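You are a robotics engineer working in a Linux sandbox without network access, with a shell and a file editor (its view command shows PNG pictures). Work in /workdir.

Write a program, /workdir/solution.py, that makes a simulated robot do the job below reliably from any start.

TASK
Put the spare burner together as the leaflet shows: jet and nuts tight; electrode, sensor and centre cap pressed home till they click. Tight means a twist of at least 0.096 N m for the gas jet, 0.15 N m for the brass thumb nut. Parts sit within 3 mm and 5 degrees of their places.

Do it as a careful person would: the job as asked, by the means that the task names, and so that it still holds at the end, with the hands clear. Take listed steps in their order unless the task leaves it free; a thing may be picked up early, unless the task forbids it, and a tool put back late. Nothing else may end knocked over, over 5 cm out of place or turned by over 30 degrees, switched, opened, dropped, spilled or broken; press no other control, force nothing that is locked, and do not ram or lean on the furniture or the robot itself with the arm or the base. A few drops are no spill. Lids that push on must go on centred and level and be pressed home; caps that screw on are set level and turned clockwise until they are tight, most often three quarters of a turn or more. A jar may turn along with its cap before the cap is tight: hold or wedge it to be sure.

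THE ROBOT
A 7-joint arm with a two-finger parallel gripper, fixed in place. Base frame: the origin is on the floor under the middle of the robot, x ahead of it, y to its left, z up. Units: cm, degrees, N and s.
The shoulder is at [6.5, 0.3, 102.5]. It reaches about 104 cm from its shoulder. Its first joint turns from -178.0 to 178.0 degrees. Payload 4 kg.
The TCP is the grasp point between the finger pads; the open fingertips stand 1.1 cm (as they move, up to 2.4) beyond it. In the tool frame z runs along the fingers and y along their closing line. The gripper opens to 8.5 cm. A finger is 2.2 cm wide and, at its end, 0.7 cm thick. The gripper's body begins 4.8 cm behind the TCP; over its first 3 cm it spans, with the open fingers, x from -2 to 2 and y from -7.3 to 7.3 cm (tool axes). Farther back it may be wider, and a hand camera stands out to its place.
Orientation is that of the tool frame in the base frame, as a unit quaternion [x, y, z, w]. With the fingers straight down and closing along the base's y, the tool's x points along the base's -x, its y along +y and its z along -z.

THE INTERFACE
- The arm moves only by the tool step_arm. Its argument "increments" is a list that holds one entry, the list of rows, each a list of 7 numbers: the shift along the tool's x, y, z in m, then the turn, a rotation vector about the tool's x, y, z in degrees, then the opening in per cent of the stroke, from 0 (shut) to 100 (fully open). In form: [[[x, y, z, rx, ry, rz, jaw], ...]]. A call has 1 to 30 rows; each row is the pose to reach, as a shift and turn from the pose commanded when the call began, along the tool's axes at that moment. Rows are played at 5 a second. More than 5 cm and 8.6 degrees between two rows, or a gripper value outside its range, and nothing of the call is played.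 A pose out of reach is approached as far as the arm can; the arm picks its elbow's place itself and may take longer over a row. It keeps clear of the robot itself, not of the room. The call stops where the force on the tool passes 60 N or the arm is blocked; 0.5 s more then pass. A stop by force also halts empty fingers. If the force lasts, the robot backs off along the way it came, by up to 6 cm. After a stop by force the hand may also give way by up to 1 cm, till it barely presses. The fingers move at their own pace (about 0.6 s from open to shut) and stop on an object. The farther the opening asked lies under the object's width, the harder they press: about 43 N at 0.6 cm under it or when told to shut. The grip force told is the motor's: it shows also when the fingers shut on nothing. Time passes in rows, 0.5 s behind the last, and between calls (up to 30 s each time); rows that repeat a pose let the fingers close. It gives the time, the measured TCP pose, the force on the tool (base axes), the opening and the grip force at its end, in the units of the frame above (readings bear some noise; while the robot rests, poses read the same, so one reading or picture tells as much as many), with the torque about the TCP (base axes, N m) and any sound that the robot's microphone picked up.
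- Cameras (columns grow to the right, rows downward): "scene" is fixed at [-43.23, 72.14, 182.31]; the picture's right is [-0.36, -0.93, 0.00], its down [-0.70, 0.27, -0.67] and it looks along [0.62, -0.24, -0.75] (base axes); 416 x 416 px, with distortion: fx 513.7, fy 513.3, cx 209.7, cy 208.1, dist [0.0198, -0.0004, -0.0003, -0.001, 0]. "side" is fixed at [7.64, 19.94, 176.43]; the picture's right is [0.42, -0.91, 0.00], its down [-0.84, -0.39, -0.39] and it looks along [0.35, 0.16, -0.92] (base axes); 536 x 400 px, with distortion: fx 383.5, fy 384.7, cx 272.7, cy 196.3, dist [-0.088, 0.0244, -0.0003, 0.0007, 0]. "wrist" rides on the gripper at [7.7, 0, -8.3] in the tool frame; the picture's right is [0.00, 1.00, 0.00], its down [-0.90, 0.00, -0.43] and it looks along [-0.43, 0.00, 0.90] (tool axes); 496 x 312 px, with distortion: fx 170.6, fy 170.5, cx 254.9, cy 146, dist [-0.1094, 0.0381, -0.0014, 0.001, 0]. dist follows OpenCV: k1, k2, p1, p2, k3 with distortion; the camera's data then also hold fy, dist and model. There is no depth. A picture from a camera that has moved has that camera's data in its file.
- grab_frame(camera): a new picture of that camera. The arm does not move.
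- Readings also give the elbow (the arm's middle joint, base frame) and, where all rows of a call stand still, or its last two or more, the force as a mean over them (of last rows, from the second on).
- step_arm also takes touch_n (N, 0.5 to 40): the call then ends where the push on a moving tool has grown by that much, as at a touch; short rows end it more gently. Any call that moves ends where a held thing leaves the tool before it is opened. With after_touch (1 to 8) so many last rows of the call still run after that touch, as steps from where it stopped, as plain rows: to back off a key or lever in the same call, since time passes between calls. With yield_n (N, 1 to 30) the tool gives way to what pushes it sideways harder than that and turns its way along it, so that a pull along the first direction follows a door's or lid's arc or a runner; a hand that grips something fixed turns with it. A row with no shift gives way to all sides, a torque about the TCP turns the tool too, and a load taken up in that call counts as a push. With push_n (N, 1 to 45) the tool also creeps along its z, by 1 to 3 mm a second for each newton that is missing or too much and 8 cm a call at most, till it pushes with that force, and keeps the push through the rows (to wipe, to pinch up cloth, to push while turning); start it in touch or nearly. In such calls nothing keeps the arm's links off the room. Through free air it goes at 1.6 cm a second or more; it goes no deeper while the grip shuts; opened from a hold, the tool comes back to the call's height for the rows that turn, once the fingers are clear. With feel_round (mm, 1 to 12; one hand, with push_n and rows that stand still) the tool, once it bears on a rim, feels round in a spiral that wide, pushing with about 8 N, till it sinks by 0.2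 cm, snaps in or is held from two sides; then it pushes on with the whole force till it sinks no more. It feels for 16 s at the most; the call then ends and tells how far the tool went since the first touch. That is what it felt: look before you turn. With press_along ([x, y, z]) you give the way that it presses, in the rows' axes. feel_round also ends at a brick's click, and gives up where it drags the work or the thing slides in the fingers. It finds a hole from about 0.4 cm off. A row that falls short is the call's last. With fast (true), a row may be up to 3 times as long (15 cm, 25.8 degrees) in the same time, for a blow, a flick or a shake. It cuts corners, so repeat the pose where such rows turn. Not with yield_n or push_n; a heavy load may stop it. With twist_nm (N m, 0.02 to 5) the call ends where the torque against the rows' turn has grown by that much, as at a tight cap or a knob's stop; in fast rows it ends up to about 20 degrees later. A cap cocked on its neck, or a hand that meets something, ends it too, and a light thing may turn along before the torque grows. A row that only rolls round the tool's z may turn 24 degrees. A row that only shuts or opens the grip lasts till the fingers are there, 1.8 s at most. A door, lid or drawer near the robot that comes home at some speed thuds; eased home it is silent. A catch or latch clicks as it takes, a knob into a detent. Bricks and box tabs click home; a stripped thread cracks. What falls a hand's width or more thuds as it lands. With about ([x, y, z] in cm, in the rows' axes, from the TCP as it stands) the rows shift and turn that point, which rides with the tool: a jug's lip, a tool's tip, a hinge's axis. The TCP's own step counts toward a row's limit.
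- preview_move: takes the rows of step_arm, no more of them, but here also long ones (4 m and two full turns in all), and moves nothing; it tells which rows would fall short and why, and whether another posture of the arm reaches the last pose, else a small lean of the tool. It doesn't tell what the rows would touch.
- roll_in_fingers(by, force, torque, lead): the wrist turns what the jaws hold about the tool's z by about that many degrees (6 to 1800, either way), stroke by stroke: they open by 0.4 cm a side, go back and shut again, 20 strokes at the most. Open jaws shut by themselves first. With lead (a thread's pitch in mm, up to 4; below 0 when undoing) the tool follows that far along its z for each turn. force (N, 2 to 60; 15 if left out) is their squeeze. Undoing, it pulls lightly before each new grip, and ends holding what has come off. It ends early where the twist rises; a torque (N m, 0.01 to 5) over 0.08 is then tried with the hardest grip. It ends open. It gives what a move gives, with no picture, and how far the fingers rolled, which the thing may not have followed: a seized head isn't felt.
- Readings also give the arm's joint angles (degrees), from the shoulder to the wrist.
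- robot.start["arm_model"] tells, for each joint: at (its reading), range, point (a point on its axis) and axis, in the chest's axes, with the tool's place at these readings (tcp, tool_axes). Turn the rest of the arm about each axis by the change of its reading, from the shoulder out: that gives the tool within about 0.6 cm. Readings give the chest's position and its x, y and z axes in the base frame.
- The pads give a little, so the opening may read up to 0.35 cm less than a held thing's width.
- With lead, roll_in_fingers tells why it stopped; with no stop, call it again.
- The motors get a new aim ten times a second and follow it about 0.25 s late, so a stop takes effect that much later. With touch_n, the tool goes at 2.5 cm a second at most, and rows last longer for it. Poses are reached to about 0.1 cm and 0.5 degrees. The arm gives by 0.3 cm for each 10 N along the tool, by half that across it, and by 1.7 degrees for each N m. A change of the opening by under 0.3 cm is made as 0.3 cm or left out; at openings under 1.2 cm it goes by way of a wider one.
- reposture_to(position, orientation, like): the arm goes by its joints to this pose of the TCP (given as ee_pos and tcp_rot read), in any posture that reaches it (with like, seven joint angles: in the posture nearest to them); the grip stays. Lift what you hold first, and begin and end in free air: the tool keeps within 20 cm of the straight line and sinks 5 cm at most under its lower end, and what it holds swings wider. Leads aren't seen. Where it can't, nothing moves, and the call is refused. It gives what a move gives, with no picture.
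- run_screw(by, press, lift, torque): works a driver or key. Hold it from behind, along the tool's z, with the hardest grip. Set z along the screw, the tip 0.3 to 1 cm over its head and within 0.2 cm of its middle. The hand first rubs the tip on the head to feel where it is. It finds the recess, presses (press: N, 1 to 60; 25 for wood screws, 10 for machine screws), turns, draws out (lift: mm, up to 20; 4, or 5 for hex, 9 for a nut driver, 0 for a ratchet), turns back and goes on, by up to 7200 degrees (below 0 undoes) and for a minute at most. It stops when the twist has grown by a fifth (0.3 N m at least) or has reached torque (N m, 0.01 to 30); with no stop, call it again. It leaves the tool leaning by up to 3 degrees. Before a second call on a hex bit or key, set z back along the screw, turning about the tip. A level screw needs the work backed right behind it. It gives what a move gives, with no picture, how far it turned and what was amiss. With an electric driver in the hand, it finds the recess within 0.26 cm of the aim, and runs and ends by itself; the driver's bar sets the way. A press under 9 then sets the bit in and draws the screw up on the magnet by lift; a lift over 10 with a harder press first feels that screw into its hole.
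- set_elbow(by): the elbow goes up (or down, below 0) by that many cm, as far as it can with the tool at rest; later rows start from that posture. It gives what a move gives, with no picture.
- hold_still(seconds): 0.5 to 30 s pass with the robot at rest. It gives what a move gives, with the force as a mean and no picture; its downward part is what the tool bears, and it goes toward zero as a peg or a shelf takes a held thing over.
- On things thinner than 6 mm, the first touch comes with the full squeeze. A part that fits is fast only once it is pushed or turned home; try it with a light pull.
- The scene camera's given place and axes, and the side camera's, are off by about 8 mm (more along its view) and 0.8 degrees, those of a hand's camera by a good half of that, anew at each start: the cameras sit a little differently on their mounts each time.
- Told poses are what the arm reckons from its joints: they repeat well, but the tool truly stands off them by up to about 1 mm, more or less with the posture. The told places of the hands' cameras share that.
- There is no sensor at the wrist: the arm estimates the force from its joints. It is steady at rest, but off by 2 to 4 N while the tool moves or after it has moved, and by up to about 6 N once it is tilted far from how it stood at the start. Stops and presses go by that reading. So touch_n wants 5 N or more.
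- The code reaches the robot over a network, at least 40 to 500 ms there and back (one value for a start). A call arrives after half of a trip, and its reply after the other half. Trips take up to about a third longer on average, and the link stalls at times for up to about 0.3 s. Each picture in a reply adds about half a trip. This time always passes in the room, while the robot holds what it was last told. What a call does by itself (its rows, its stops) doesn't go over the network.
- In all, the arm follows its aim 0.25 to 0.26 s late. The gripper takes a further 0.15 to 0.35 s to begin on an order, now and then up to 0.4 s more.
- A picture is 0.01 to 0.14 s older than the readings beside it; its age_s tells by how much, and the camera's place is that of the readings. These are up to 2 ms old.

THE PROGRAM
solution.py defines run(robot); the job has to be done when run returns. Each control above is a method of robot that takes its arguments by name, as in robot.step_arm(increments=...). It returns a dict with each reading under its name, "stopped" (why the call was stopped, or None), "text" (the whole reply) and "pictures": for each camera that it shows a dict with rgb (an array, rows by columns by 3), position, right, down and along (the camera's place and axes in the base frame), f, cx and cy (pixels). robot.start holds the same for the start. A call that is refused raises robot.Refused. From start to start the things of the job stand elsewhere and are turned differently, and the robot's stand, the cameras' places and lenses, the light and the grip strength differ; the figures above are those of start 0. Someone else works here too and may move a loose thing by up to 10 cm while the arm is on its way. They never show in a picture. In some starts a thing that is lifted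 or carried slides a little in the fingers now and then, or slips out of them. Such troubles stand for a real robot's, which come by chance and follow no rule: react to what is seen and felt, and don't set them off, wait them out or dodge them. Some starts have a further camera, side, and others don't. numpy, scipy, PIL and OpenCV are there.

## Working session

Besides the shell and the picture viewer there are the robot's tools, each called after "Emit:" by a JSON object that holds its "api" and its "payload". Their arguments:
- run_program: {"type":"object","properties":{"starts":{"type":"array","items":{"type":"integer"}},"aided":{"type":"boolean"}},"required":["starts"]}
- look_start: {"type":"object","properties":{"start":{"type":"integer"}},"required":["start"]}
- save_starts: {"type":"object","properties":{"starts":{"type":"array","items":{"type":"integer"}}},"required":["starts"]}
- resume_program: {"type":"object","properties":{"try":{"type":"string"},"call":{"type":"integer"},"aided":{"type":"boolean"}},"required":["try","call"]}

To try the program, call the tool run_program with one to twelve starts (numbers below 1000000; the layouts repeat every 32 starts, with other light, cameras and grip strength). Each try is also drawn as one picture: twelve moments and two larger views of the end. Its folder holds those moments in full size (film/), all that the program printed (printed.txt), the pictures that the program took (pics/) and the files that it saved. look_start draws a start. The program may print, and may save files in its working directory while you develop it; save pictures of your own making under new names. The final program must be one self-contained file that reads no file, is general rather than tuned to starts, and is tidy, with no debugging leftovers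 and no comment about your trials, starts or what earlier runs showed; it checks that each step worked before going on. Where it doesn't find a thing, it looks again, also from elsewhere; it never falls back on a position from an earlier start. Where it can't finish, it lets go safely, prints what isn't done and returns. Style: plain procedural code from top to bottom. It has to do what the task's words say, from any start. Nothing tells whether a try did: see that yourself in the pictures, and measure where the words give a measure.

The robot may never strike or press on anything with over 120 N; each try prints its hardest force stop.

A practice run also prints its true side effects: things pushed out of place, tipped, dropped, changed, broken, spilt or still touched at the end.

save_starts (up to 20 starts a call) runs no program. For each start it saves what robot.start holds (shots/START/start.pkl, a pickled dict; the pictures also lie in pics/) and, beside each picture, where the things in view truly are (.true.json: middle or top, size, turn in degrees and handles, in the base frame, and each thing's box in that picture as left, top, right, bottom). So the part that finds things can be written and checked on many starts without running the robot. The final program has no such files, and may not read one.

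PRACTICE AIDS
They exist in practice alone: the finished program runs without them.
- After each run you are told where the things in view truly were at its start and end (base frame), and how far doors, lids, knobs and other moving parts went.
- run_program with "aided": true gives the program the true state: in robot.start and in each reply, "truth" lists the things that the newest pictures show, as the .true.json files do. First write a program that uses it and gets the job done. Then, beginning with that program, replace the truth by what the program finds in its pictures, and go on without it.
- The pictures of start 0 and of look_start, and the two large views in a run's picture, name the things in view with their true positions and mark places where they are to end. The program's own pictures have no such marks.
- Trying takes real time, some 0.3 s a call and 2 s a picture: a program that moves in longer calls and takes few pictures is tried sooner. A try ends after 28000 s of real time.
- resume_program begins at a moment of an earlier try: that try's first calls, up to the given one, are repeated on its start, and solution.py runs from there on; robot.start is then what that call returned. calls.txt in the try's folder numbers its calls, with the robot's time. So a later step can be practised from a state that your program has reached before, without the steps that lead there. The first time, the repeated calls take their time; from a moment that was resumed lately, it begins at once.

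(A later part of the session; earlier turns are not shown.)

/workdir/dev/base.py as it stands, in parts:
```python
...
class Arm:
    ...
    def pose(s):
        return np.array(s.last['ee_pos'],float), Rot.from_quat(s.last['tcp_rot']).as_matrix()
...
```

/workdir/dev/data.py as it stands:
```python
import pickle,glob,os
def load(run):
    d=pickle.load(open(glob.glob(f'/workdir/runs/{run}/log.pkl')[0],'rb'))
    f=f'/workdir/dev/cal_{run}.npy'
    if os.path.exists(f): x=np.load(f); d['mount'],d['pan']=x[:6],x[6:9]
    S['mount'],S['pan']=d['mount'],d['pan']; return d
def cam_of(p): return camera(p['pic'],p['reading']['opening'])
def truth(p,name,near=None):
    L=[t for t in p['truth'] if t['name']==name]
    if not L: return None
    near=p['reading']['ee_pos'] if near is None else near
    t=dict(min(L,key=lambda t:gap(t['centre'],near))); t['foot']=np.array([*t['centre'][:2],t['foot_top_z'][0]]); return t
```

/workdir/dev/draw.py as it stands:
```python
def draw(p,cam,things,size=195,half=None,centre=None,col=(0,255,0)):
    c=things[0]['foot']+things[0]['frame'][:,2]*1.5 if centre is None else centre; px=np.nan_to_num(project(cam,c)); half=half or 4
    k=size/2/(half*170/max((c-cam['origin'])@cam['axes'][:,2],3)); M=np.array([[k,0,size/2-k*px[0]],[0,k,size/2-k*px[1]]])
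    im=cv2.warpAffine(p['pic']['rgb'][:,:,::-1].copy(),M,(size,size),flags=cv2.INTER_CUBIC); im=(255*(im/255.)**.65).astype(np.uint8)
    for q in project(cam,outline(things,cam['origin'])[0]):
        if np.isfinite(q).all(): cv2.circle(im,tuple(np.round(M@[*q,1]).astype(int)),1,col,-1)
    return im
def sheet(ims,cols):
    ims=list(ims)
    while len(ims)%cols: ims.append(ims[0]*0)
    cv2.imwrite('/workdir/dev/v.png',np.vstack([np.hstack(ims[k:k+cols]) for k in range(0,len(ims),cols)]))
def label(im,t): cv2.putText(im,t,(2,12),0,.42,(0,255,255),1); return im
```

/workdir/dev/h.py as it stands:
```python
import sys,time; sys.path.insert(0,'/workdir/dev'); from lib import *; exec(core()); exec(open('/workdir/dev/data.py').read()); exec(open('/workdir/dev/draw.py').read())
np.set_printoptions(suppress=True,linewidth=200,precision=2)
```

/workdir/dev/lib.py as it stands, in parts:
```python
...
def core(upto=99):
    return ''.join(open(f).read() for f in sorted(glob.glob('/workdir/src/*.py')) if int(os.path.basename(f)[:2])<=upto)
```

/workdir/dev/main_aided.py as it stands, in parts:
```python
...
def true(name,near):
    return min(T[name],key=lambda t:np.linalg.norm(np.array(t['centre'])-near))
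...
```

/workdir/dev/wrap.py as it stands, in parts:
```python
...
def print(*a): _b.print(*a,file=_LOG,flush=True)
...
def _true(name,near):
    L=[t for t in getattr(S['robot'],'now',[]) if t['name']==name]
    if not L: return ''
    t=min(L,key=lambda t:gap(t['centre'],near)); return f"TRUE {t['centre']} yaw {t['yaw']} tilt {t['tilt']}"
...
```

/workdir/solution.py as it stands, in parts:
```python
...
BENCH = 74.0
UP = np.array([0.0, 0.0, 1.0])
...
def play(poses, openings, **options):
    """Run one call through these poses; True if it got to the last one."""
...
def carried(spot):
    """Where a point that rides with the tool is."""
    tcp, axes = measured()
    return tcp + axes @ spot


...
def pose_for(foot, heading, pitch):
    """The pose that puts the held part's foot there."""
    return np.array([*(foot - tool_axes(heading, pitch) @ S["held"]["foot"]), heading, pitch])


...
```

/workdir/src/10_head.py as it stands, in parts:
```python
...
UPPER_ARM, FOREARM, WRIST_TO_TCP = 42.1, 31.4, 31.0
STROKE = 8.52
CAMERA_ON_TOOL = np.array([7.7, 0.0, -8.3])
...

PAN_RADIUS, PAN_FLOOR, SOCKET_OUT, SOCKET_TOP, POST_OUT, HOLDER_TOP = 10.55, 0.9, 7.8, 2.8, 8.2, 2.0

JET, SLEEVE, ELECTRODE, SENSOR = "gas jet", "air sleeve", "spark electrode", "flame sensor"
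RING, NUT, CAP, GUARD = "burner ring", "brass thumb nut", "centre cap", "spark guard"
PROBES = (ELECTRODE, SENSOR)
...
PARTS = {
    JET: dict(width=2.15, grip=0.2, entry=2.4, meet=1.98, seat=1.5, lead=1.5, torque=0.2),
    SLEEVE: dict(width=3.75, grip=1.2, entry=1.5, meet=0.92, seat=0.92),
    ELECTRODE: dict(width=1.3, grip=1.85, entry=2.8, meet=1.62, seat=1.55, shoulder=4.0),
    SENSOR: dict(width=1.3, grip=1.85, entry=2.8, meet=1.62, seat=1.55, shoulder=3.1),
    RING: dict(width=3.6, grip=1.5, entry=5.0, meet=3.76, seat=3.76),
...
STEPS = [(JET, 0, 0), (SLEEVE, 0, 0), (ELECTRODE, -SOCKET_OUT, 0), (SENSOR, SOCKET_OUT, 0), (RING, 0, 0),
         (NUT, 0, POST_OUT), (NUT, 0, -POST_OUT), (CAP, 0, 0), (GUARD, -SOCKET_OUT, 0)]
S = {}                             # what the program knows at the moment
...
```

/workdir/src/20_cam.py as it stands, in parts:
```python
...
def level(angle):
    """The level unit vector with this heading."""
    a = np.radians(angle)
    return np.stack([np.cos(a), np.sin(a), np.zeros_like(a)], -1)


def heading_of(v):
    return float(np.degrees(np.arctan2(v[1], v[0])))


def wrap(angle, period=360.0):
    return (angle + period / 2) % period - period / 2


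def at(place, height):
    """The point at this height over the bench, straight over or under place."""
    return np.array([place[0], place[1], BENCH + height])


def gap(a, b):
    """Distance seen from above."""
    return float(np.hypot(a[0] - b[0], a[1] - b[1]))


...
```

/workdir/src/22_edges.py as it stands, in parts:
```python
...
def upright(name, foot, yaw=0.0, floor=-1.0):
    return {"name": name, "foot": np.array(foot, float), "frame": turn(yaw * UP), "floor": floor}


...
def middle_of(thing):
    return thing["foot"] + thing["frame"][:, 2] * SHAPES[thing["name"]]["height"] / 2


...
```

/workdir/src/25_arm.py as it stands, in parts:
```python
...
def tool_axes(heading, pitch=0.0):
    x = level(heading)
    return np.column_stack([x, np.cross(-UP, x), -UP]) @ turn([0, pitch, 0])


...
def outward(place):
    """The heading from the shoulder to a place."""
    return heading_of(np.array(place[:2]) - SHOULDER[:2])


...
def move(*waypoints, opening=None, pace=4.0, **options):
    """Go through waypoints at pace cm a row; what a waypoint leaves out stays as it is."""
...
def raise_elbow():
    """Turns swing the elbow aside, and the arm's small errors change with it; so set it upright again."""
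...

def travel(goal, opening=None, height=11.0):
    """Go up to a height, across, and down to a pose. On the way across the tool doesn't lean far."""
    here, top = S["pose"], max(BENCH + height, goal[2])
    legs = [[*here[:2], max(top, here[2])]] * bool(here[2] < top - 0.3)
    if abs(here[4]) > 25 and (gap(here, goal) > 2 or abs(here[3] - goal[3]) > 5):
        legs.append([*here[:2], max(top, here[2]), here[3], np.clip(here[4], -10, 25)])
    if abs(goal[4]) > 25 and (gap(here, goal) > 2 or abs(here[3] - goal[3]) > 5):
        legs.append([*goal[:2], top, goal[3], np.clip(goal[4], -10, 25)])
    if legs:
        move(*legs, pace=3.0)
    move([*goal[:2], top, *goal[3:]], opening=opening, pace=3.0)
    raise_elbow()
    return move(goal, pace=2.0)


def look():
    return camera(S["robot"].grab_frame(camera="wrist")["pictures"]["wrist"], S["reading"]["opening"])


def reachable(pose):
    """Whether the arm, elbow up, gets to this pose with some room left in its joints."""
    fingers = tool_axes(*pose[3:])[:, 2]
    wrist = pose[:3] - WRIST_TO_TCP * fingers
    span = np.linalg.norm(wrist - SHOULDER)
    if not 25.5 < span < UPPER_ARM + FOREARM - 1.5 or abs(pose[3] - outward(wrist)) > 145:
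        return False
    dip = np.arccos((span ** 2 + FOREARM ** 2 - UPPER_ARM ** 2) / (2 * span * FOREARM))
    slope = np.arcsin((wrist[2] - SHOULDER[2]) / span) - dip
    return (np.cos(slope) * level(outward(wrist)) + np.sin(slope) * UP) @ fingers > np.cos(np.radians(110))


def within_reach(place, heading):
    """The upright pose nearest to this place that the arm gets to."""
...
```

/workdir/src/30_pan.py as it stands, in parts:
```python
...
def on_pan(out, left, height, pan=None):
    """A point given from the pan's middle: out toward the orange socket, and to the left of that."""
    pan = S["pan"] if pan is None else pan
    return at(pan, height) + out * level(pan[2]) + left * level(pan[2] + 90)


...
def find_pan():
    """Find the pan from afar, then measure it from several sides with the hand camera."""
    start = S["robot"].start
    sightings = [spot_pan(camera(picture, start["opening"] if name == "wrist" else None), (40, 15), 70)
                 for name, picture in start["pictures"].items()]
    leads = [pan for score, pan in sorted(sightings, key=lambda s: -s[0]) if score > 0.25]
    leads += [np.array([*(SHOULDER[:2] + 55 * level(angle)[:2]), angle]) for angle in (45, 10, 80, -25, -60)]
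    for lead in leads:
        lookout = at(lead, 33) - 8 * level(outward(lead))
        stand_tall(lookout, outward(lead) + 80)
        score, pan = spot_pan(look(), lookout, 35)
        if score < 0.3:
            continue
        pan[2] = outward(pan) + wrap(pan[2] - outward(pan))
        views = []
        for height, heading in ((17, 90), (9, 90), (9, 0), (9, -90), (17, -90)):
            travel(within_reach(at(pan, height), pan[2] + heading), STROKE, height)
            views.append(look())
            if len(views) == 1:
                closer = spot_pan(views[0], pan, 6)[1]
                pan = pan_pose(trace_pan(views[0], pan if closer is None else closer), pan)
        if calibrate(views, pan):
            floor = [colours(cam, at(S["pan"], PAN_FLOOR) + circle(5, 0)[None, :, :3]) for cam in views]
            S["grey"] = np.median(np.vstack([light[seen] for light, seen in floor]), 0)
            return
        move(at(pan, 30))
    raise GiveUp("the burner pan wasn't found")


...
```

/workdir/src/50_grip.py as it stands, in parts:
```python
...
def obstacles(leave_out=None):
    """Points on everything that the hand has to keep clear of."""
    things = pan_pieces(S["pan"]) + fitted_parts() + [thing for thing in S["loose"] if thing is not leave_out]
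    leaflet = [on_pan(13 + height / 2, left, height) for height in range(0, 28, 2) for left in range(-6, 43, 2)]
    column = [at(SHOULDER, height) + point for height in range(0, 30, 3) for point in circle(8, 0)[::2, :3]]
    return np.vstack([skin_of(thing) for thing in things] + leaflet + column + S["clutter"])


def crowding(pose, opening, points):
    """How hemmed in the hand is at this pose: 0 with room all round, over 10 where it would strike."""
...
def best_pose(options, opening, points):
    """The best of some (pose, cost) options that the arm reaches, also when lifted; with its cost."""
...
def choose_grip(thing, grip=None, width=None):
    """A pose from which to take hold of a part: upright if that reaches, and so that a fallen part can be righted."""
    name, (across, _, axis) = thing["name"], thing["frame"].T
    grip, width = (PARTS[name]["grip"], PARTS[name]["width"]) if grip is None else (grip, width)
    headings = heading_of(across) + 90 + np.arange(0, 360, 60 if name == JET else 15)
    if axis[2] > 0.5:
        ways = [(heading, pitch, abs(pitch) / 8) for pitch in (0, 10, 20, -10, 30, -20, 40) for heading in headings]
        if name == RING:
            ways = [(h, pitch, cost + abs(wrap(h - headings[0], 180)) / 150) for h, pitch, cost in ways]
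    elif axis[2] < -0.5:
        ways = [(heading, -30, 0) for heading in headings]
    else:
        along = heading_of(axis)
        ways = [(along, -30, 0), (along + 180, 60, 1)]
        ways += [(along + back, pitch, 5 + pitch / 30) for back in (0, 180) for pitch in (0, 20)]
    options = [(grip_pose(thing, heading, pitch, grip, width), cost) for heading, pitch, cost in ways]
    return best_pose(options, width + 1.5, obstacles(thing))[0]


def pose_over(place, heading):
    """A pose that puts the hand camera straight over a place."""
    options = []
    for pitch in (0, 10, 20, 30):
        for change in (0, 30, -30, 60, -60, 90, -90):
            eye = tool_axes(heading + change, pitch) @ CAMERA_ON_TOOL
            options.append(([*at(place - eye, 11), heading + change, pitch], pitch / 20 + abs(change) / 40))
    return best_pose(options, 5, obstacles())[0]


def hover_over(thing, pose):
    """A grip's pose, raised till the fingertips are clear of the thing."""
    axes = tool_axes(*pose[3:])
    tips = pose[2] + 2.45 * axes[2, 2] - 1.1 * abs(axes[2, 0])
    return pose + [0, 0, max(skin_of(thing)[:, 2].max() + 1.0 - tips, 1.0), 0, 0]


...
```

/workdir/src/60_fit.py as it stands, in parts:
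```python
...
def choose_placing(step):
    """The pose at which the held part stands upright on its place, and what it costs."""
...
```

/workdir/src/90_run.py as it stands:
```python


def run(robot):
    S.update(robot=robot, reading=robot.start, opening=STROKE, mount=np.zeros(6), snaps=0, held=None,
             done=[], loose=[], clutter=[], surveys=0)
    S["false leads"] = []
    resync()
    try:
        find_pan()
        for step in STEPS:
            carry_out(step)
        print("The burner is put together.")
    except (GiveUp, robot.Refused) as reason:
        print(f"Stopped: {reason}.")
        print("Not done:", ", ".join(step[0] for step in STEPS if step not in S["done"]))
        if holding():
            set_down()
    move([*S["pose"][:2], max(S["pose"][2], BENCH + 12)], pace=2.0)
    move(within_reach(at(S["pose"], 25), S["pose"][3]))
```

View /workdir/start0/pics/000_scene.png

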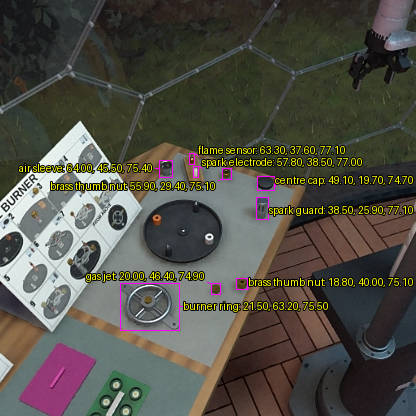

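```bash
cd /workdir && cp -r src dev/old/src_018 && python3 - <<'E'
import re
def sub(f,a,b):
    s=open(f).read(); assert s.count(a)==1,(f,a,s.count(a)); open(f,'w').write(s.replace(a,b))
sub('src/10_head.py','''PAN_RADIUS, PAN_FLOOR''','''# The bench stands against the wall of a glass dome, which leans in over it: the dome's middle as seen
# from the pan (out, left, height) and its radius. Then points of the hand and the room that each needs.
DOME, DOME_RADIUS = (-192.3, 90.5, -26.8), 252.3
HAND_POINTS = np.array([[0, 0, -WRIST_TO_TCP], [10, 4, -6.3], [10, -4, -6.3], [10, 4, -12], [10, -4, -12],
                        [0, 7.3, -6], [0, -7.3, -6]])
HAND_ROOM = np.array([10.5, 3, 3, 3, 3, 3.5, 3.5])

PAN_RADIUS, PAN_FLOOR''')
sub('src/25_arm.py','''def travel(goal''','''def wall_push(pose):
    """The level shift that would give the hand and the wrist enough room from the dome's wall."""
    if S["dome"] is None:
        return np.zeros(3)
    points = pose[:3] + HAND_POINTS @ tool_axes(*pose[3:]).T
    lack = (np.linalg.norm(points - S["dome"], axis=1) + HAND_ROOM).max() - DOME_RADIUS
    return max(lack, 0) * level(heading_of(S["dome"] - pose[:3]))


def travel(goal''')
sub('src/25_arm.py','''    move([*goal[:2], top, *goal[3:]], opening=opening, pace=3.0)
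    raise_elbow()''','''    way = np.linspace(S["pose"], [*goal[:2], top, *goal[3:]], 9)[1:]
    pushes = np.array([wall_push(pose) for pose in way])
    way[:-1, :3] += pushes[:-1]
    move(*(way if pushes.any() else way[-1:]), opening=opening, pace=3.0)
    raise_elbow()''')
sub('src/25_arm.py','''    if not 25.5 < span < UPPER_ARM + FOREARM - 1.5 or abs(pose[3] - outward(wrist)) > 145:
        return False''','''    if not 25.5 < span < UPPER_ARM + FOREARM - 1.5 or abs(pose[3] - outward(wrist)) > 145 or wall_push(pose).any():
        return False''')
sub('src/25_arm.py','''gets to this pose with some room left in its joints."""''','''gets to this pose with some room left in its joints and toward the wall."""''')
sub('src/30_pan.py','''        views = []
        for height, heading in ((17, 90), (9, 90), (9, 0), (9, -90), (17, -90)):
            travel(within_reach(at(pan, height), pan[2] + heading), STROKE, height)
            views.append(look())
''','''        S["dome"], views = on_pan(*DOME, pan), []
        for out, left, height, heading in ((0, 0, 17, 90), (0, 8, 18, 90), (0, -6, 18, 90), (0, 0, 9, 90), (0, 0, 9, 0),
                                           (0, 0, 9, -90), (-10, -16, 18, -90), (-10, -2, 18, -90)):
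            travel(within_reach(on_pan(out, left, height, pan), pan[2] + heading), STROKE, height)
            views.append(look())
''')
sub('src/30_pan.py','''            S["grey"] = np.median(''','''            S["dome"] = on_pan(*DOME)
            S["grey"] = np.median(''')
sub('src/30_pan.py','''        move(at(pan, 30))
''','''        move(at(S["pose"], 30))
        S["dome"] = None
''')
sub('src/90_run.py','''held=None,
''','''held=None, dome=None,
''')
sub('src/50_grip.py','(0, 10, 20, -10, 30, -20, 40)','(0, 10, 20, -10, 30, -20, 40, -30)')
sub('src/50_grip.py','''        for change in (0, 30, -30, 60, -60, 90, -90):''','''        for change in sorted(range(-150, 181, 30), key=abs):''')
E
cat > dev/t.py <<'E'
exec(open('/workdir/dev/h.py').read())
L=pickle.load(open('/workdir/dev/layouts.pkl','rb'))
print(type(L), list(L)[:30]); k=list(L)[0]; print(L[k])
E
python3 dev/t.py; ls shots | head -50; head -5 runs/018_start31/calls.txt
```

```text
<class 'dict'> [3, 6, 7, 9, 11, 12, 14, 15, 17, 20, 21, 22, 23, 24, 25, 26, 27, 28, 29, 30, 31]
(array([51.7,  9.7,  0. ]), [('air sleeve', [44.3, -12.1, 75.4], -156.0), ('burner ring', [53.3, 32.1, 75.5], -19.0), ('spark guard', [69.7, -2.6, 77.1], -22.0), ('gas jet', [31.7, 1.8, 74.9], 71.0), ('centre cap', [34.0, -13.5, 74.7], 31.0), ('spark electrode', [62.4, -8.0, 77.0], -77.0), ('flame sensor', [63.7, -13.4, 77.1], -77.0), ('brass thumb nut', [34.5, -4.6, 75.1], 175.0), ('brass thumb nut', [37.1, 30.4, 75.1], 155.0)])
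0
1
10
11
12
13
14
15
16
17
18
19
2
20
21
22
23
24
25
26
27
28
29
3
30
31
4
5
6
7
8
9
1 3.7 s reposture_to
2 3.9 s grab_frame
3 5.9 s step_arm
4 6.7 s step_arm
5 6.9 s grab_frame
```

```bash
cd /workdir && cat > dev/t.py <<'E'
exec(open('/workdir/dev/h.py').read())
import json
L=pickle.load(open('/workdir/dev/layouts.pkl','rb'))
for s in range(32):
    T=[]
    for f in sorted(glob.glob(f'/workdir/shots/{s}/pics/*.true.json')):
        j=json.load(open(f)); j=j if isinstance(j,list) else j.get('things',j)
        for t in j:
            if not any(u['name']==t['name'] and gap(u['centre'],t['centre'])<.5 for u in T): T.append(t)
    for r in glob.glob(f'/workdir/runs/01[678]_start{s}/log.pkl'):
        d=pickle.load(open(r,'rb'))
        for p in d['pics'][:13]:
            for t in p.get('truth') or []:
                if not any(u['name']==t['name'] and gap(u['centre'],t['centre'])<.5 for u in T) and sum(u['name']==t['name'] for u in T)<(2 if t['name']==NUT else 1): T.append(t)
    pan=[t for t in T if t['name']=='burner pan'][0]
    parts=[(t['name'],t['centre'],t['yaw']) for t in T if t['name'] in PARTS]
    print(s,pan['centre'],pan['yaw'],L[s][0] if s in L else None,len(parts), d['pan'] if s not in L else '')
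    if s not in L: L[s]=(np.array(d['pan']),parts)
pickle.dump(L,open('/workdir/dev/layouts32.pkl','wb'))
E
python3 dev/t.py
```

```text
0 [39.7, 48.4, 76.5] -45.0 None 9 [39.79 48.34 44.86]
1 [39.7, 53.4, 76.5] -45.0 None 9 [39.69 53.37 45.63]
2 [39.7, 38.4, 76.5] -45.0 None 9 [39.62 38.43 45.08]
3 [51.7, 9.7, 76.5] -90.0 [51.7  9.7  0. ] 9 
4 [39.7, 43.4, 76.5] -45.0 None 9 [39.86 43.36 45.22]
5 [51.7, 2.6, 76.5] -90.0 None 9 [51.71  2.62  0.03]
6 [29.7, 48.4, 76.5] -45.0 [29.7 48.4 45. ] 9 
7 [34.7, 53.4, 76.5] -45.0 [34.7 53.4 45. ] 9 
8 [29.7, 48.4, 76.5] -45.0 None 9 None
9 [49.7, 43.4, 76.5] -45.0 [49.7 43.4 45. ] 9 
10 [39.7, 53.4, 76.5] -45.0 None 9 [39.77 53.41 45.07]
11 [34.7, 53.4, 76.5] -45.0 [34.7 53.4 45. ] 9 
12 [44.7, 43.4, 76.5] -45.0 [44.7 43.4 45. ] 9 
13 [44.7, 43.4, 76.5] -45.0 None 9 [44.78 43.25 44.66]
14 [44.7, 38.4, 76.5] -45.0 [44.7 38.4 45. ] 9 
15 [39.7, 53.4, 76.5] -45.0 [39.7 53.4 45. ] 9 
16 [34.7, 53.4, 76.5] -45.0 None 9 [34.5  53.43 45.02]
17 [49.7, 48.4, 76.5] -45.0 [49.7 48.4 45. ] 9 
18 [39.7, 53.4, 76.5] -45.0 None 9 [39.72 53.49 44.66]
19 [48.2, 6.1, 76.5] -90.0 None 9 [48.16  6.21  0.18]
20 [44.7, 48.4, 76.5] -45.0 [44.7 48.4 45. ] 9 
21 [34.7, 53.4, 76.5] -45.0 [34.7 53.4 45. ] 9 
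22 [34.7, 53.4, 76.5] -45.0 [34.7 53.4 45. ] 9 
23 [48.2, 6.1, 76.5] -90.0 [48.2  6.1  0. ] 9 
24 [29.7, 53.4, 76.5] -45.0 [29.7 53.4 45. ] 9 
25 [34.7, 48.4, 76.5] -45.0 [34.7 48.4 45. ] 9 
26 [39.7, 48.4, 76.5] -45.0 [39.7 48.4 45. ] 9 
27 [34.7, 53.4, 76.5] -45.0 [34.7 53.4 45. ] 9 
28 [34.7, 48.4, 76.5] -45.0 [34.7 48.4 45. ] 9 
29 [34.7, 48.4, 76.5] -45.0 [34.7 48.4 45. ] 9 
30 [34.7, 53.4, 76.5] -45.0 [34.7 53.4 45. ] 9 
31 [44.7, 53.4, 76.5] -45.0 [44.7 53.4 45. ] 9 
```

```bash
cd /workdir && cat > dev/feas.py <<'E'
exec(open('/workdir/dev/h.py').read())
L=pickle.load(open('/workdir/dev/layouts32.pkl','rb'))
for s in sorted(L):
    pan,parts=L[s]
    if pan is None or np.ndim(pan)==0: pan=np.array([29.7,48.4,45.])
    S.update(pan=np.array(pan,float),done=[],clutter=[],held=None,pose=np.array([*pan[:2],90,pan[2],0]))
    S['dome']=on_pan(*DOME)
    S['loose']=[upright(n,at(c,0.6 if n in PROBES else 0),y,HOLDER_TOP if n in PROBES else -1) for n,c,y in parts]
    out=[]
    for o,l,h,hd in ((0, 0, 17, 90), (0, 8, 18, 90), (0, -6, 18, 90), (0, 0, 9, 90), (0, 0, 9, 0),(0, 0, 9, -90), (-10, -16, 18, -90), (-10, -2, 18, -90),(0,-20,18,90),(0,22,18,90),(-10,26,18,-90)):
        p=within_reach(on_pan(o,l,h),pan[2]+hd); g=gap(p,on_pan(o,l,h))
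        if g>0.5 or not reachable(p): out.append(f'st({o},{l},{h}):{g:.0f}'+('' if reachable(p) else '!!'))
    for step in STEPS:
        th=next(t for t in S['loose'] if t['name']==step[0]); nm=step[0].split()[-1]
        g=choose_grip(th)
        if g is None: out.append(nm+':NOGRIP'); S['loose'].remove(th) if 0 else S.update(loose=[t for t in S['loose'] if t is not th]); S['done'].append(step); continue
        lo=pose_over(middle_of(th),g[3]); cr=crowding(g,PARTS[step[0]]['width']+1.5,obstacles(th))
        ax=tool_axes(*g[3:]); S['held']={**th,'foot':(th['foot']-g[:3])@ax,'frame':ax.T@th['frame']}; S['pose']=g
        S['loose']=[t for t in S['loose'] if t is not th]
        p,c=choose_placing(step)
        note=''
        if g[4]!=0: note+=f' p{g[4]:.0f}'
        if cr>1: note+=f' crowd{cr:.1f}'
        if lo is None: note+=' NOLOOK'
        elif abs(wrap(lo[3]-g[3]))>1 or lo[4]: note+=f' look{wrap(lo[3]-g[3]):.0f}/{lo[4]:.0f}'
        if c>1: note+=f' place{c:.1f}'
        if wall_push(hover_over(th,g)).any(): note+=' HOVER'
        if note: out.append(nm+':'+note)
        if p is not None: S['pose']=p
        S['done'].append(step)
    print(s,' | '.join(out))
E
time python3 dev/feas.py
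```

```text
0 sleeve: p10 | sensor: p10
1 st(0,22,18):2 | electrode: p20 look0/10 | sensor: p30 look0/20
2 
3 jet: look30/0 | sensor: p10 | nut: look30/0 | guard: p10
4 
5 sensor: p10 | nut: p-10 look60/0Traceback (most recent call last):
  File "/workdir/dev/feas.py", line 15, in <module>
    g=choose_grip(th)
  File "<string>", line 925, in choose_grip
  File "<string>", line 873, in obstacles
  File "<string>", line 267, in skin_of
KeyError: 'probe holder'

real	0m6.189s
user	0m6.226s
sys	0m0.103s
```

```bash
cd /workdir && sed -i "s/for n,c,y in parts\]/for n,c,y in parts if n in PARTS]/" dev/feas.py && time python3 dev/feas.py
```

```text
0 sleeve: p10 | sensor: p10
1 st(0,22,18):2 | electrode: p20 look0/10 | sensor: p30 look0/20
2 
3 jet: look30/0 | sensor: p10 | nut: look30/0 | guard: p10
4 
5 sensor: p10 | nut: p-10 look60/0
6 guard: p10
7 st(0,22,18):1 | cap: p-20 look-120/10
8 
9 electrode: p20 | sensor: p20 look0/10
10 st(0,22,18):2 | ring: p10 | guard: p20 look0/10
11 st(0,22,18):1
12 electrode: p20 | sensor: p-20 look-90/10
13 electrode: p20 look0/10 | sensor: p10
14 sensor: p10
15 st(0,22,18):2 | sleeve: p20 look0/10
16 st(0,22,18):1 | sensor: p10 | cap: p10
17 st(0,22,18):1 | electrode: p10 | sensor: p20
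18 st(0,22,18):3 | electrode: p20 | sensor: p20 look0/10 | ring: p10
19 electrode: p10 | sensor: p-10 look-90/10 | nut: p-10 look60/0 | nut: look30/0
20 sensor: p10
21 st(0,22,18):1 | sensor: p10 | ring: p10
22 st(0,22,18):1 | electrode: p10 | sensor: p10
23 jet: look60/0 | sleeve: p-20 look-90/20
24 st(0,22,18):1 | sensor: p10
25 electrode: p10 | sensor: p-10 look-90/10
26 
27 st(0,22,18):1 | guard: p-30 look-150/10
28 jet: p-10 look-120/0 | sleeve: p-20 NOLOOK | sensor: p10
29 sleeve: p10
30 st(0,22,18):1 | sleeve: p10 | electrode: p10 | sensor: p10Traceback (most recent call last):
  File "/workdir/dev/feas.py", line 14, in <module>
    th=next(t for t in S['loose'] if t['name']==step[0]); nm=step[0].split()[-1]
StopIteration

real	0m26.964s
user	0m27.070s
sys	0m0.082s
```

```bash
cd /workdir && cat > dev/ed.py <<'E'
def sub(f,a,b):
    f='/workdir/src/'+f if not f.startswith('/') else f
    s=open(f).read(); assert s.count(a)==1,(f,a,s.count(a)); open(f,'w').write(s.replace(a,b))
def func(f,name,text):
    import re
    f='/workdir/src/'+f; s=open(f).read()
    m=re.search(r'^def '+name+r'\(.*?(?=^\n\n\S|\Z)',s,re.S|re.M); assert m,name
    open(f,'w').write(s[:m.start()]+text.lstrip('\n')+s[m.end():])
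E
python3 - <<'E'
import sys; sys.path.insert(0,'/workdir/dev'); from ed import *
func('50_grip.py','pose_over','''
def pose_over(place, heading):
    """A pose that puts the hand camera straight over a place, or as near to that as the wall allows."""
    options = []
    for pitch in (0, 10, 20, 30):
        for change in sorted(range(-150, 181, 30), key=abs):
            eye = tool_axes(heading + change, pitch) @ CAMERA_ON_TOOL
            pose = np.array([*at(place - eye, 11), heading + change, pitch])
            push = 1.2 * wall_push(pose + [0, 0, 2, 0, 0])
            options.append((pose + [*push, 0, 0], pitch / 20 + abs(change) / 40 + np.linalg.norm(push)))
    return best_pose(options, 5, obstacles())[0]
''')
E
sed -i 's/th=next(t for t in S\[.loose.\] if t\[.name.\]==step\[0\]);/th=next((t for t in S["loose"] if t["name"]==step[0]),None)\n        if th is None: S["done"].append(step); continue\n        pass;/' dev/feas.py; python3 dev/feas.py | egrep '^(7|12|19|23|25|27|28|31) '; sed -n '/^def pose_over/,/^def holding/p' src/50_grip.py
```

```text
7 st(0,22,18):1 | cap: p-20 look-120/10
12 electrode: p20 | sensor: p-20 look-90/10
19 electrode: p10 | sensor: p-10 look-90/10 | nut: p-10 look60/0 | nut: look30/0
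23 jet: look60/0 | sleeve: p-20 look-90/20
25 electrode: p10 | sensor: p-10 look-90/10
27 st(0,22,18):1 | guard: p-30 look-120/10
28 jet: p-10 look-120/0 | sleeve: p-20 look-150/10 | sensor: p10
31 st(0,22,18):4 | electrode: p20 look0/10 | sensor: p10 | ring: p10
def pose_over(place, heading):
    """A pose that puts the hand camera straight over a place, or as near to that as the wall allows."""
    options = []
    for pitch in (0, 10, 20, 30):
        for change in sorted(range(-150, 181, 30), key=abs):
            eye = tool_axes(heading + change, pitch) @ CAMERA_ON_TOOL
            pose = np.array([*at(place - eye, 11), heading + change, pitch])
            push = 1.2 * wall_push(pose + [0, 0, 2, 0, 0])
            options.append((pose + [*push, 0, 0], pitch / 20 + abs(change) / 40 + np.linalg.norm(push)))
    return best_pose(options, 5, obstacles())[0]


def hover_over(thing, pose):
    """A grip's pose, raised till the fingertips are clear of the thing."""
    axes = tool_axes(*pose[3:])
    tips = pose[2] + 2.45 * axes[2, 2] - 1.1 * abs(axes[2, 0])
    return pose + [0, 0, max(skin_of(thing)[:, 2].max() + 1.0 - tips, 1.0), 0, 0]


# ---------------------------------------------------------------- picking up and carrying

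def holding():
```

```bash
cd /workdir && cat > dev/t.py <<'E'
exec(open('/workdir/dev/h.py').read())
for r in sorted(glob.glob('/workdir/runs/018*')):
    d=pickle.load(open(r+'/log.pkl','rb')); p=d['pics'][-1]
    T={t['name']:t for t in p['truth'] or []}
    print(r[-10:],[ (n.split()[-1],T[n]['centre'][:2]) for n in ('burner pan',RING,CAP,JET,SLEEVE) if n in T], d['pan'])
E
python3 dev/t.py; awk '/== \(.centre cap/,/press_home/' runs/018_start17/log.txt | cut -c1-170 | head -120
```

```text
018_start1 [('pan', [39.7, 53.4]), ('ring', [39.6, 53.3]), ('cap', [39.6, 53.3]), ('jet', [39.7, 53.4]), ('sleeve', [39.7, 53.4])] [39.69 53.36 45.35]
18_start10 [('pan', [39.8, 53.4]), ('ring', [39.9, 53.4]), ('cap', [39.9, 53.4]), ('jet', [39.8, 53.4]), ('sleeve', [39.8, 53.4])] [39.77 53.41 45.07]
18_start13 [('pan', [44.7, 43.4]), ('ring', [44.8, 43.4]), ('cap', [44.8, 43.4]), ('jet', [44.7, 43.4]), ('sleeve', [44.8, 43.4])] [44.78 43.25 44.66]
18_start14 [('pan', [44.8, 38.4]), ('ring', [44.8, 38.3]), ('cap', [44.8, 38.3]), ('jet', [44.8, 38.4]), ('sleeve', [44.7, 38.3])] [44.77 38.3  44.72]
18_start15 [('pan', [39.7, 53.4]), ('ring', [39.6, 53.4]), ('cap', [39.6, 53.4]), ('jet', [39.7, 53.4]), ('sleeve', [39.6, 53.4])] [39.66 53.37 44.82]
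18_start16 [('pan', [34.7, 53.4]), ('ring', [34.6, 53.3]), ('cap', [34.6, 53.3]), ('jet', [34.7, 53.4]), ('sleeve', [34.6, 53.4])] [34.5  53.43 45.02]
18_start17 [('pan', [49.7, 48.4]), ('ring', [49.7, 48.3]), ('cap', [49.7, 48.3]), ('jet', [49.7, 48.4]), ('sleeve', [49.7, 48.3])] [49.71 48.34 45.19]
18_start18 [('pan', [39.7, 53.4]), ('ring', [39.7, 53.5]), ('cap', [39.7, 53.5]), ('jet', [39.7, 53.4]), ('sleeve', [39.8, 53.5])] [39.72 53.49 44.66]
18_start19 [('pan', [48.1, 6.1]), ('ring', [48.2, 6.2]), ('cap', [48.2, 6.2]), ('jet', [48.1, 6.1]), ('sleeve', [48.2, 6.2])] [48.16  6.21  0.18]
18_start28 [('pan', [34.6, 48.3]), ('ring', [34.7, 48.2]), ('cap', [34.7, 48.2]), ('jet', [34.6, 48.3]), ('sleeve', [34.6, 48.3])] [34.68 48.33 44.62]
18_start31 [('pan', [44.7, 53.4]), ('ring', [44.6, 53.4]), ('cap', [49.9, 33.0]), ('jet', [44.7, 53.4]), ('sleeve', [44.6, 53.4])] [44.73 53.43 45.45]
018_start9 [('pan', [49.4, 43.0]), ('ring', [33.0, 58.8]), ('cap', [56.8, 13.3]), ('jet', [49.4, 43.0]), ('sleeve', [55.1, 24.1])] [49.29 42.87 45.74]
== ('centre cap', 0, 0)
>> choose_grip  -> [54.05 20.58 76.41 15.    0.  ] 
  #283 travel t=751.7 p=[55.49, 42.56, 85.02] h=10.3 F=[1.4, 0.0, -1.7] o=3.76 g=0.0 q3,7=-1,-31 
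  #284 travel t=754.1 p=[46.5, 18.61, 85.0] h=14.7 F=[0.1, 0.0, 0.3] o=6.36 g=0.0 q3,7=-4,-12 
  #285 travel t=754.8 p=[46.53, 18.58, 84.9] h=14.7 F=[-0.2, 0.4, 0.2] o=6.36 g=0.0 q3,7=-3,-12 
  #286 pic[40] pick_up
>> support centre cap 1 0.69
>> choose_grip  -> [53.94 20.53 76.41 15.    0.  ] 
  #287 travel t=756.3 p=[53.92, 20.49, 84.92] h=14.7 F=[0.1, 0.5, 1.6] o=6.36 g=0.1 q3,7=-3,-10 
  #288 travel t=757.6 p=[53.89, 20.58, 78.26] h=15.2 F=[0.6, 0.8, 0.5] o=6.36 g=0.1 q3,7=-3,-10 
  #289 pic[41] pick_up
>> support centre cap 1 0.74
  #290 descend t=759.2 p=[53.91, 20.46, 76.38] h=15.2 F=[-0.3, 0.4, 0.3] o=6.36 g=0.1 q3,7=-3,-10 
  #291 set_fingers t=760.9 p=[53.84, 20.5, 76.43] h=15.1 F=[-0.1, 1.2, -1.0] o=4.8 g=28.4 q3,7=-3,-10 
>> close_on  -> True 
>> pick_up [centre cap@[53.91 20.49 74.  ] ax[0. 0. 1.] yaw0.0 s0.80] -> True TRUE [54.0, 20.5, 74.7] yaw -119.0 tilt 0
>> choose_placing  -> [[49.69 48.28 82.81 75.19  0.  ], 0.11] 
  #292 carry_over t=762.1 p=[53.86, 20.51, 78.45] h=15.1 F=[1.1, 0.3, -2.9] o=4.8 g=28.8 q3,7=-3,-10 
  #293 travel t=763.2 p=[53.87, 20.51, 84.56] h=15.1 F=[-0.4, -0.5, -1.9] o=4.8 g=29.0 q3,7=-3,-10 
  #294 travel t=765.9 p=[49.73, 48.33, 84.5] h=75.0 F=[0.2, -1.4, -3.1] o=4.8 g=28.7 q3,7=-16,20 
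  #295 set_elbow t=767.2 p=[49.73, 48.29, 84.51] h=75.0 F=[0.1, -0.5, -2.2] o=4.8 g=28.7 q3,7=-3,26 ['out of reach, approached as far as the arm can: row 1']
  #296 travel t=768.0 p=[49.74, 48.28, 84.49] h=74.9 F=[0.0, -0.3, -2.2] o=4.8 g=28.4 q3,7=-3,26 
>> carry_over  -> True 
  #297 pic[42] put_on
>> note_slide  -> None centre cap@[49.76 48.35 82.06] ax[ 0. -0.  1.] yaw59.8 s0.80 mid [49.76 48.35 82.76] TRUE [49.8, 48.5, 82.7] yaw -59.0 tilt 0
>> support pan 1 0.53
>> pan_has_moved  -> False [49.71 48.34 45.19]
  #298 descend t=769.5 p=[49.68, 48.28, 83.69] h=75.3 F=[0.4, -0.1, -1.5] o=4.8 g=28.8 q3,7=-3,26 
  #299 sink t=770.2 p=[49.69, 48.29, 83.57] h=75.2 F=[0.1, -0.1, -1.5] o=4.8 g=28.2 q3,7=-3,26 
  #300 sink t=771.0 p=[49.69, 48.28, 83.43] h=75.2 F=[-0.2, -0.2, -2.0] o=4.8 g=28.7 q3,7=-3,26 
  #301 sink t=771.8 p=[49.74, 48.28, 83.29] h=75.2 F=[-0.3, 0.0, -1.1] o=4.8 g=29.2 q3,7=-3,26 
  #302 sink t=772.5 p=[49.73, 48.28, 83.15] h=75.2 F=[0.0, -0.3, -0.6] o=4.8 g=28.7 q3,7=-3,26 
  #303 sink t=773.3 p=[49.73, 48.28, 83.12] h=75.2 F=[0.0, -0.2, -0.5] o=4.8 g=28.9 q3,7=-3,26 
  #304 sink t=774.1 p=[49.7, 48.3, 83.06] h=75.2 F=[-0.5, -1.2, 1.7] o=4.8 g=28.8 q3,7=-3,26 
  #305 sink t=774.8 p=[49.69, 48.28, 83.03] h=75.2 F=[-1.0, -1.7, 3.5] o=4.8 g=28.7 q3,7=-3,26 
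  #306 sink t=775.6 p=[49.68, 48.22, 82.99] h=75.2 F=[-0.7, -1.3, 2.3] o=4.8 g=28.5 q3,7=-3,26 
>> sink [[0.06 0.   2.43], [49.71 48.34 80.35], 5] -> [49.71 48.34 80.6 ] 
  #307 feel_into_place t=776.5 p=[49.65, 48.28, 83.63] h=75.3 F=[0.4, 0.6, -1.5] o=4.8 g=28.9 q3,7=-3,26 
  #308 feel_into_place t=777.3 p=[49.82, 48.25, 83.77] h=75.2 F=[-0.3, 0.6, -2.0] o=4.8 g=28.6 q3,7=-3,26 
  #309 sink t=778.0 p=[49.82, 48.35, 83.58] h=75.3 F=[0.4, 0.6, -1.7] o=4.8 g=29.3 q3,7=-3,26 
  #310 sink t=778.8 p=[49.81, 48.22, 83.48] h=75.2 F=[0.3, 0.0, -1.4] o=4.8 g=28.0 q3,7=-3,26 
  #311 sink t=779.6 p=[49.85, 48.27, 83.31] h=75.2 F=[0.4, -0.4, -1.5] o=4.8 g=28.9 q3,7=-3,26 
  #312 sink t=780.3 p=[49.84, 48.28, 83.15] h=75.2 F=[0.0, -0.6, -1.2] o=4.8 g=28.7 q3,7=-3,26 
  #313 sink t=781.3 p=[49.82, 48.28, 83.1] h=75.3 F=[-0.4, -0.7, 0.3] o=4.8 g=28.9 q3,7=-3,26 
  #314 sink t=782.0 p=[49.79, 48.25, 83.06] h=75.3 F=[-0.7, -1.1, 1.8] o=4.8 g=28.4 q3,7=-3,26 
  #315 sink t=782.8 p=[49.79, 48.26, 83.04] h=75.2 F=[-1.3, -2.7, 3.8] o=4.8 g=28.4 q3,7=-3,26 
  #316 sink t=783.6 p=[49.78, 48.26, 83.04] h=75.2 F=[-1.2, -2.4, 2.8] o=4.8 g=28.6 q3,7=-3,26 
>> sink [[0.06 0.   2.43], [49.83 48.34 80.35], 5] -> [49.8  48.31 80.61] 
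  #317 feel_into_place t=784.3 p=[49.77, 48.34, 83.59] h=75.3 F=[0.4, -1.8, -2.5] o=4.8 g=28.3 q3,7=-3,26 
  #318 feel_into_place t=785.1 p=[49.54, 48.33, 83.77] h=75.3 F=[0.7, -1.4, -1.3] o=4.8 g=29.3 q3,7=-3,26 
  #319 sink t=785.9 p=[49.67, 48.27, 83.62] h=75.2 F=[0.7, -1.4, -0.7] o=4.8 g=28.9 q3,7=-3,26 
  #320 sink t=786.7 p=[49.5, 48.25, 83.45] h=75.3 F=[1.1, -1.7, -0.6] o=4.8 g=29.1 q3,7=-3,26 
  #321 sink t=787.5 p=[49.56, 48.31, 83.26] h=75.3 F=[1.0, -1.3, -0.9] o=4.8 g=28.4 q3,7=-3,26 
  #322 sink t=788.3 p=[49.58, 48.27, 83.14] h=75.2 F=[0.9, -1.1, -1.2] o=4.8 g=28.9 q3,7=-3,26 
  #323 sink t=789.0 p=[49.63, 48.29, 83.04] h=75.2 F=[0.9, -1.2, -0.4] o=4.8 g=28.9 q3,7=-3,26 
  #324 sink t=789.8 p=[49.66, 48.27, 83.0] h=75.2 F=[0.8, -1.9, 1.4] o=4.8 g=28.4 q3,7=-3,26 
  #325 sink t=790.6 p=[49.65, 48.26, 82.99] h=75.2 F=[1.7, -2.4, 3.2] o=4.8 g=28.8 q3,7=-3,26 
  #326 sink t=791.4 p=[49.64, 48.24, 82.98] h=75.2 F=[2.8, -1.8, 2.4] o=4.8 g=28.2 q3,7=-3,26 
>> sink [[0.06 0.   2.43], [49.59 48.34 80.35], 5] -> [49.67 48.31 80.56] 
  #327 feel_into_place t=792.3 p=[49.5, 48.23, 83.66] h=75.3 F=[0.2, -0.5, -2.2] o=4.8 g=29.0 q3,7=-3,26 
  #328 feel_into_place t=793.1 p=[49.69, 48.35, 83.72] h=75.2 F=[0.3, 0.3, -1.8] o=4.8 g=28.7 q3,7=-3,26 
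  #329 sink t=793.9 p=[49.65, 48.4, 83.57] h=75.2 F=[0.3, 1.3, -1.4] o=4.8 g=28.8 q3,7=-3,26 
  #330 sink t=794.7 p=[49.66, 48.4, 83.46] h=75.2 F=[0.6, 1.4, -0.8] o=4.8 g=28.5 q3,7=-3,26 
  #331 sink t=795.4 p=[49.64, 48.39, 83.29] h=75.2 F=[-0.3, 1.9, -0.5] o=4.8 g=28.6 q3,7=-3,26 
  #332 sink t=796.2 p=[49.66, 48.37, 83.13] h=75.2 F=[-0.4, 2.3, 0.1] o=4.8 g=28.2 q3,7=-3,26 
  #333 sink t=797.0 p=[49.63, 48.36, 83.12] h=75.2 F=[0.6, 1.4, 2.1] o=4.8 g=28.3 q3,7=-3,26 
  #334 sink t=797.7 p=[49.62, 48.36, 83.11] h=75.2 F=[1.1, 0.8, 4.1] o=4.8 g=28.8 q3,7=-3,26 
  #335 sink t=798.5 p=[49.62, 48.34, 83.1] h=75.3 F=[0.2, 1.3, 3.3] o=4.8 g=28.6 q3,7=-3,26 
>> sink [[0.06 0.   2.43], [49.65 48.44 80.35], 5] -> [49.64 48.41 80.68] 
  #336 feel_into_place t=799.3 p=[49.54, 48.46, 83.56] h=75.3 F=[-0.9, 1.1, -1.4] o=4.8 g=28.4 q3,7=-3,26 
  #337 feel_into_place t=800.2 p=[49.79, 48.12, 83.75] h=75.2 F=[-0.8, 0.7, -1.5] o=4.8 g=28.4 q3,7=-3,26 
  #338 sink t=801.0 p=[49.77, 48.18, 83.6] h=75.2 F=[-1.1, 0.9, -1.0] o=4.8 g=28.7 q3,7=-3,26 
  #339 sink t=801.7 p=[49.79, 48.19, 83.42] h=75.2 F=[-0.7, 0.8, -0.4] o=4.8 g=28.7 q3,7=-3,26 
  #340 sink t=802.5 p=[49.71, 48.22, 83.32] h=75.3 F=[-0.1, 0.6, -0.5] o=4.8 g=28.7 q3,7=-3,26 
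  #341 sink t=803.3 p=[49.81, 48.16, 83.12] h=75.2 F=[0.0, 0.4, -1.2] o=4.8 g=28.6 q3,7=-3,26 
  #342 sink t=804.1 p=[49.69, 48.23, 83.02] h=75.3 F=[0.7, 0.4, -1.6] o=4.8 g=28.6 q3,7=-3,26 
  #343 sink t=804.8 p=[49.74, 48.22, 82.99] h=75.3 F=[-0.7, 0.2, 1.0] o=4.8 g=28.6 q3,7=-3,26 
  #344 sink t=805.6 p=[49.74, 48.21, 82.98] h=75.3 F=[-1.9, -0.1, 3.2] o=4.8 g=28.5 q3,7=-3,26 
  #345 sink t=806.4 p=[49.73, 48.19, 82.98] h=75.3 F=[-1.0, 1.9, 1.8] o=4.8 g=28.7 q3,7=-3,26 
>> sink [[0.06 0.   2.43], [49.77 48.24 80.35], 5] -> [49.75 48.27 80.55] 
  #346 feel_into_place t=807.1 p=[49.77, 48.09, 83.6] h=75.2 F=[0.9, 1.1, -1.8] o=4.8 g=28.6 q3,7=-3,26 
  #347 feel_into_place t=807.9 p=[49.69, 48.23, 83.77] h=75.3 F=[1.1, 1.4, -1.5] o=4.8 g=28.3 q3,7=-3,26 
  #348 sink t=808.7 p=[49.63, 48.18, 83.63] h=75.2 F=[0.7, 0.7, -1.2] o=4.8 g=28.5 q3,7=-3,26 
  #349 sink t=809.4 p=[49.63, 48.16, 83.44] h=75.2 F=[0.7, -0.1, -0.4] o=4.8 g=28.4 q3,7=-3,26 
  #350 sink t=810.2 p=[49.64, 48.18, 83.29] h=75.2 F=[0.7, 0.3, -0.3] o=4.8 g=28.5 q3,7=-3,26 
  #351 sink t=811.0 p=[49.62, 48.15, 83.15] h=75.2 F=[1.2, 0.3, 0.2] o=4.8 g=28.5 q3,7=-3,26 
  #352 sink t=811.7 p=[49.63, 48.17, 83.01] h=75.2 F=[0.9, 0.3, 0.3] o=4.8 g=28.6 q3,7=-3,26 
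  #353 sink t=812.5 p=[49.62, 48.15, 82.85] h=75.2 F=[0.7, -0.1, 0.1] o=4.8 g=28.7 q3,7=-3,26 
  #354 sink t=813.3 p=[49.66, 48.22, 82.77] h=75.2 F=[1.1, -1.1, 0.2] o=4.8 g=28.7 q3,7=-3,26 
>> sink [[0.06 0.   2.43], [49.65 48.24 80.35], 5] -> [49.68 48.28 80.34] 
>> sink [[0.06 0.   2.43], [49.68 48.28 80.38], 6] -> [49.68 48.28 80.34] 
>> feel_into_place  -> True 
  #355 sink t=814.0 p=[49.66, 48.21, 82.76] h=75.2 F=[0.5, -1.5, 2.5] o=4.8 g=28.8 q3,7=-3,26 
  #356 sink t=814.8 p=[49.66, 48.21, 82.75] h=75.2 F=[0.2, -1.9, 4.4] o=4.8 g=28.5 q3,7=-3,26 
  #357 sink t=815.6 p=[49.67, 48.21, 82.74] h=75.2 F=[-0.6, -2.8, 7.1] o=4.8 g=28.5 q3,7=-3,26 
  #358 sink t=816.3 p=[49.66, 48.21, 82.74] h=75.2 F=[0.4, -3.0, 8.4] o=4.8 g=28.8 q3,7=-3,26 
  #359 sink t=817.1 p=[49.66, 48.21, 82.73] h=75.2 F=[-0.1, -3.5, 9.8] o=4.8 g=28.7 q3,7=-3,26 
  #360 sink t=817.9 p=[49.66, 48.21, 82.73] h=75.2 F=[-0.7, -4.3, 12.3] o=4.8 g=28.6 q3,7=-3,26 
  #361 sink t=818.6 p=[49.67, 48.2, 82.57] h=75.3 F=[-0.4, -4.5, 11.6] o=4.8 g=28.4 q3,7=-3,26 ['heard: snap']
  #362 sink t=819.4 p=[49.67, 48.2, 82.57] h=75.3 F=[2.7, -1.2, 3.2] o=4.8 g=28.3 q3,7=-3,26 
>> sink [[0.06 0.   2.43], [49.68 48.28 79.9 ], 24] -> [49.7  48.26 80.14] 
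  #363 set_fingers t=820.8 p=[49.56, 48.22, 82.48] h=75.3 F=[0.7, -0.4, -0.2] o=6.31 g=0.0 q3,7=-3,26 
  #364 let_go t=821.9 p=[49.62, 48.24, 84.51] h=75.3 F=[0.8, -1.0, -1.0] o=6.31 g=0.1 q3,7=-3,26 
>> press_home  -> True 
```

```bash
cd /workdir && cat > dev/mk.py <<'E'
# python3 dev/mk.py run picidx mainfile : solution.py resumes with the state at that picture
import sys,pickle,base64,zlib; sys.path.insert(0,'/workdir/dev'); from lib import *
run,i,main=sys.argv[1],int(sys.argv[2]),sys.argv[3]
p=pickle.load(open(f'/workdir/runs/{run}/log.pkl','rb'))['pics'][i]
s=core(89)+f'''
import pickle,base64,zlib
def restore(robot):
    S.update(pickle.loads(zlib.decompress(base64.b64decode({base64.b64encode(zlib.compress(pickle.dumps(p['state'])))!r}))))
    S.update(robot=robot,reading=robot.start)
    for k,v in FRESH().items(): S.setdefault(k,v)
def FRESH(): return dict(dome=on_pan(*DOME),hub=np.zeros(2))
'''+open(f'/workdir/dev/{main}.py').read()+open('/workdir/dev/wrap.py').read()
open('/workdir/solution.py','w').write(s); compile(s,'s','exec')
print('resume',run,'call',p['n']-1,p['tag'],[x[0] for x in p['state']['done']])
E
cat > dev/m_feel.py <<'E'

def run(robot):
    restore(robot)
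    step=STEPS[len(S['done'])]; part=PARTS[step[0]]; pose=S['pose'].copy(); spot=S['held']['foot']
    for off in OFFS:
        move(pose_for(on_pan(*step[1:], part['entry']+0.25)+np.array([*off,0]),*pose[3:]),pace=1.0)
        before=carried(spot)
        along=(-UP@S['aim'][1]).tolist()
        play([S['pose']]*2,[S['opening']]*2,push_n=PUSH,feel_round=WIDE,press_along=along)
        print('   RESULT',off,'from',before-on_pan(*step[1:],0),'to',carried(spot)-on_pan(*step[1:],0),_true(step[0],S['pose']),_true('burner pan',S['pose']))
        look()
        print('         ',_true(step[0],S['pose']),_true('burner pan',S['pose']),_true(RING,S['pose']))
        if S['snaps']>SN: break
        move([*at(S['pose'],pose[2]-BENCH-0.5)],pace=0.5)
OFFS=[(0,0),(0.15,0),(0,0.15),(-0.2,0),(0,-0.3),(0.25,0.2)]; PUSH=8; WIDE=4; SN=2
E
python3 dev/mk.py 018_start17 42 m_feel
```

```text
resume 018_start17 call 296 put_on ['gas jet', 'air sleeve', 'spark electrode', 'flame sensor', 'burner ring', 'brass thumb nut', 'brass thumb nut']
```

Emit:
{"api": "resume_program", "payload": {"try": "018_start17", "call": 296, "aided": true}}

```text
start 17: the program ran to its end; ended at 795 s after 11 calls; force stops 0; side effects: wb cap is still touched; picture: runs/019_start17/film.png
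truly, at the start (base frame, cm): air sleeve middle [63.4, 28.4, 75.4], turned 11.0 degrees; burner ring middle [31.1, 59.6, 75.5], turned 50.0 degrees; spark guard middle [61.0, 22.4, 77.1], turned 87.0 degrees; gas jet middle [30.3, 39.4, 74.9], turned 172.0 degrees; centre cap middle [54.0, 20.5, 74.7], turned -119.0 degrees; spark electrode middle [67.2, 40.0, 77.0], turned -12.0 degrees; flame sensor middle [72.7, 38.8, 77.1], turned -12.0 degrees; brass thumb nut middle [24.8, 44.8, 75.1], turned -47.0 degrees; brass thumb nut middle [46.3, 29.0, 75.1], turned 44.0 degrees; burner pan middle [49.7, 48.4, 76.5], turned -45.0 degrees; probe holder middle [69.9, 39.4, 75.0], turned -12.0 degrees
truly, at the end (base frame, cm): air sleeve middle [49.7, 48.3, 76.3], turned 11.0 degrees; burner ring middle [49.7, 48.3, 79.3], turned -45.0 degrees; spark guard middle [61.0, 22.4, 77.1], turned 87.0 degrees; gas jet middle [49.7, 48.4, 76.4], turned 165.0 degrees; centre cap middle [49.7, 48.3, 80.9], turned -66.0 degrees; spark electrode middle [44.2, 42.8, 78.0], turned 18.0 degrees; flame sensor middle [55.2, 53.9, 78.1], turned -6.0 degrees; brass thumb nut middle [43.9, 54.2, 79.2], turned -78.0 degrees; brass thumb nut middle [55.5, 42.6, 79.2], turned 32.0 degrees; burner pan middle [49.7, 48.4, 76.5], turned -45.0 degrees; probe holder middle [69.9, 39.4, 75.0], turned -12.0 degrees; burner leaflet middle [53.9, 78.0, 87.3], turned -45.0 degrees
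```

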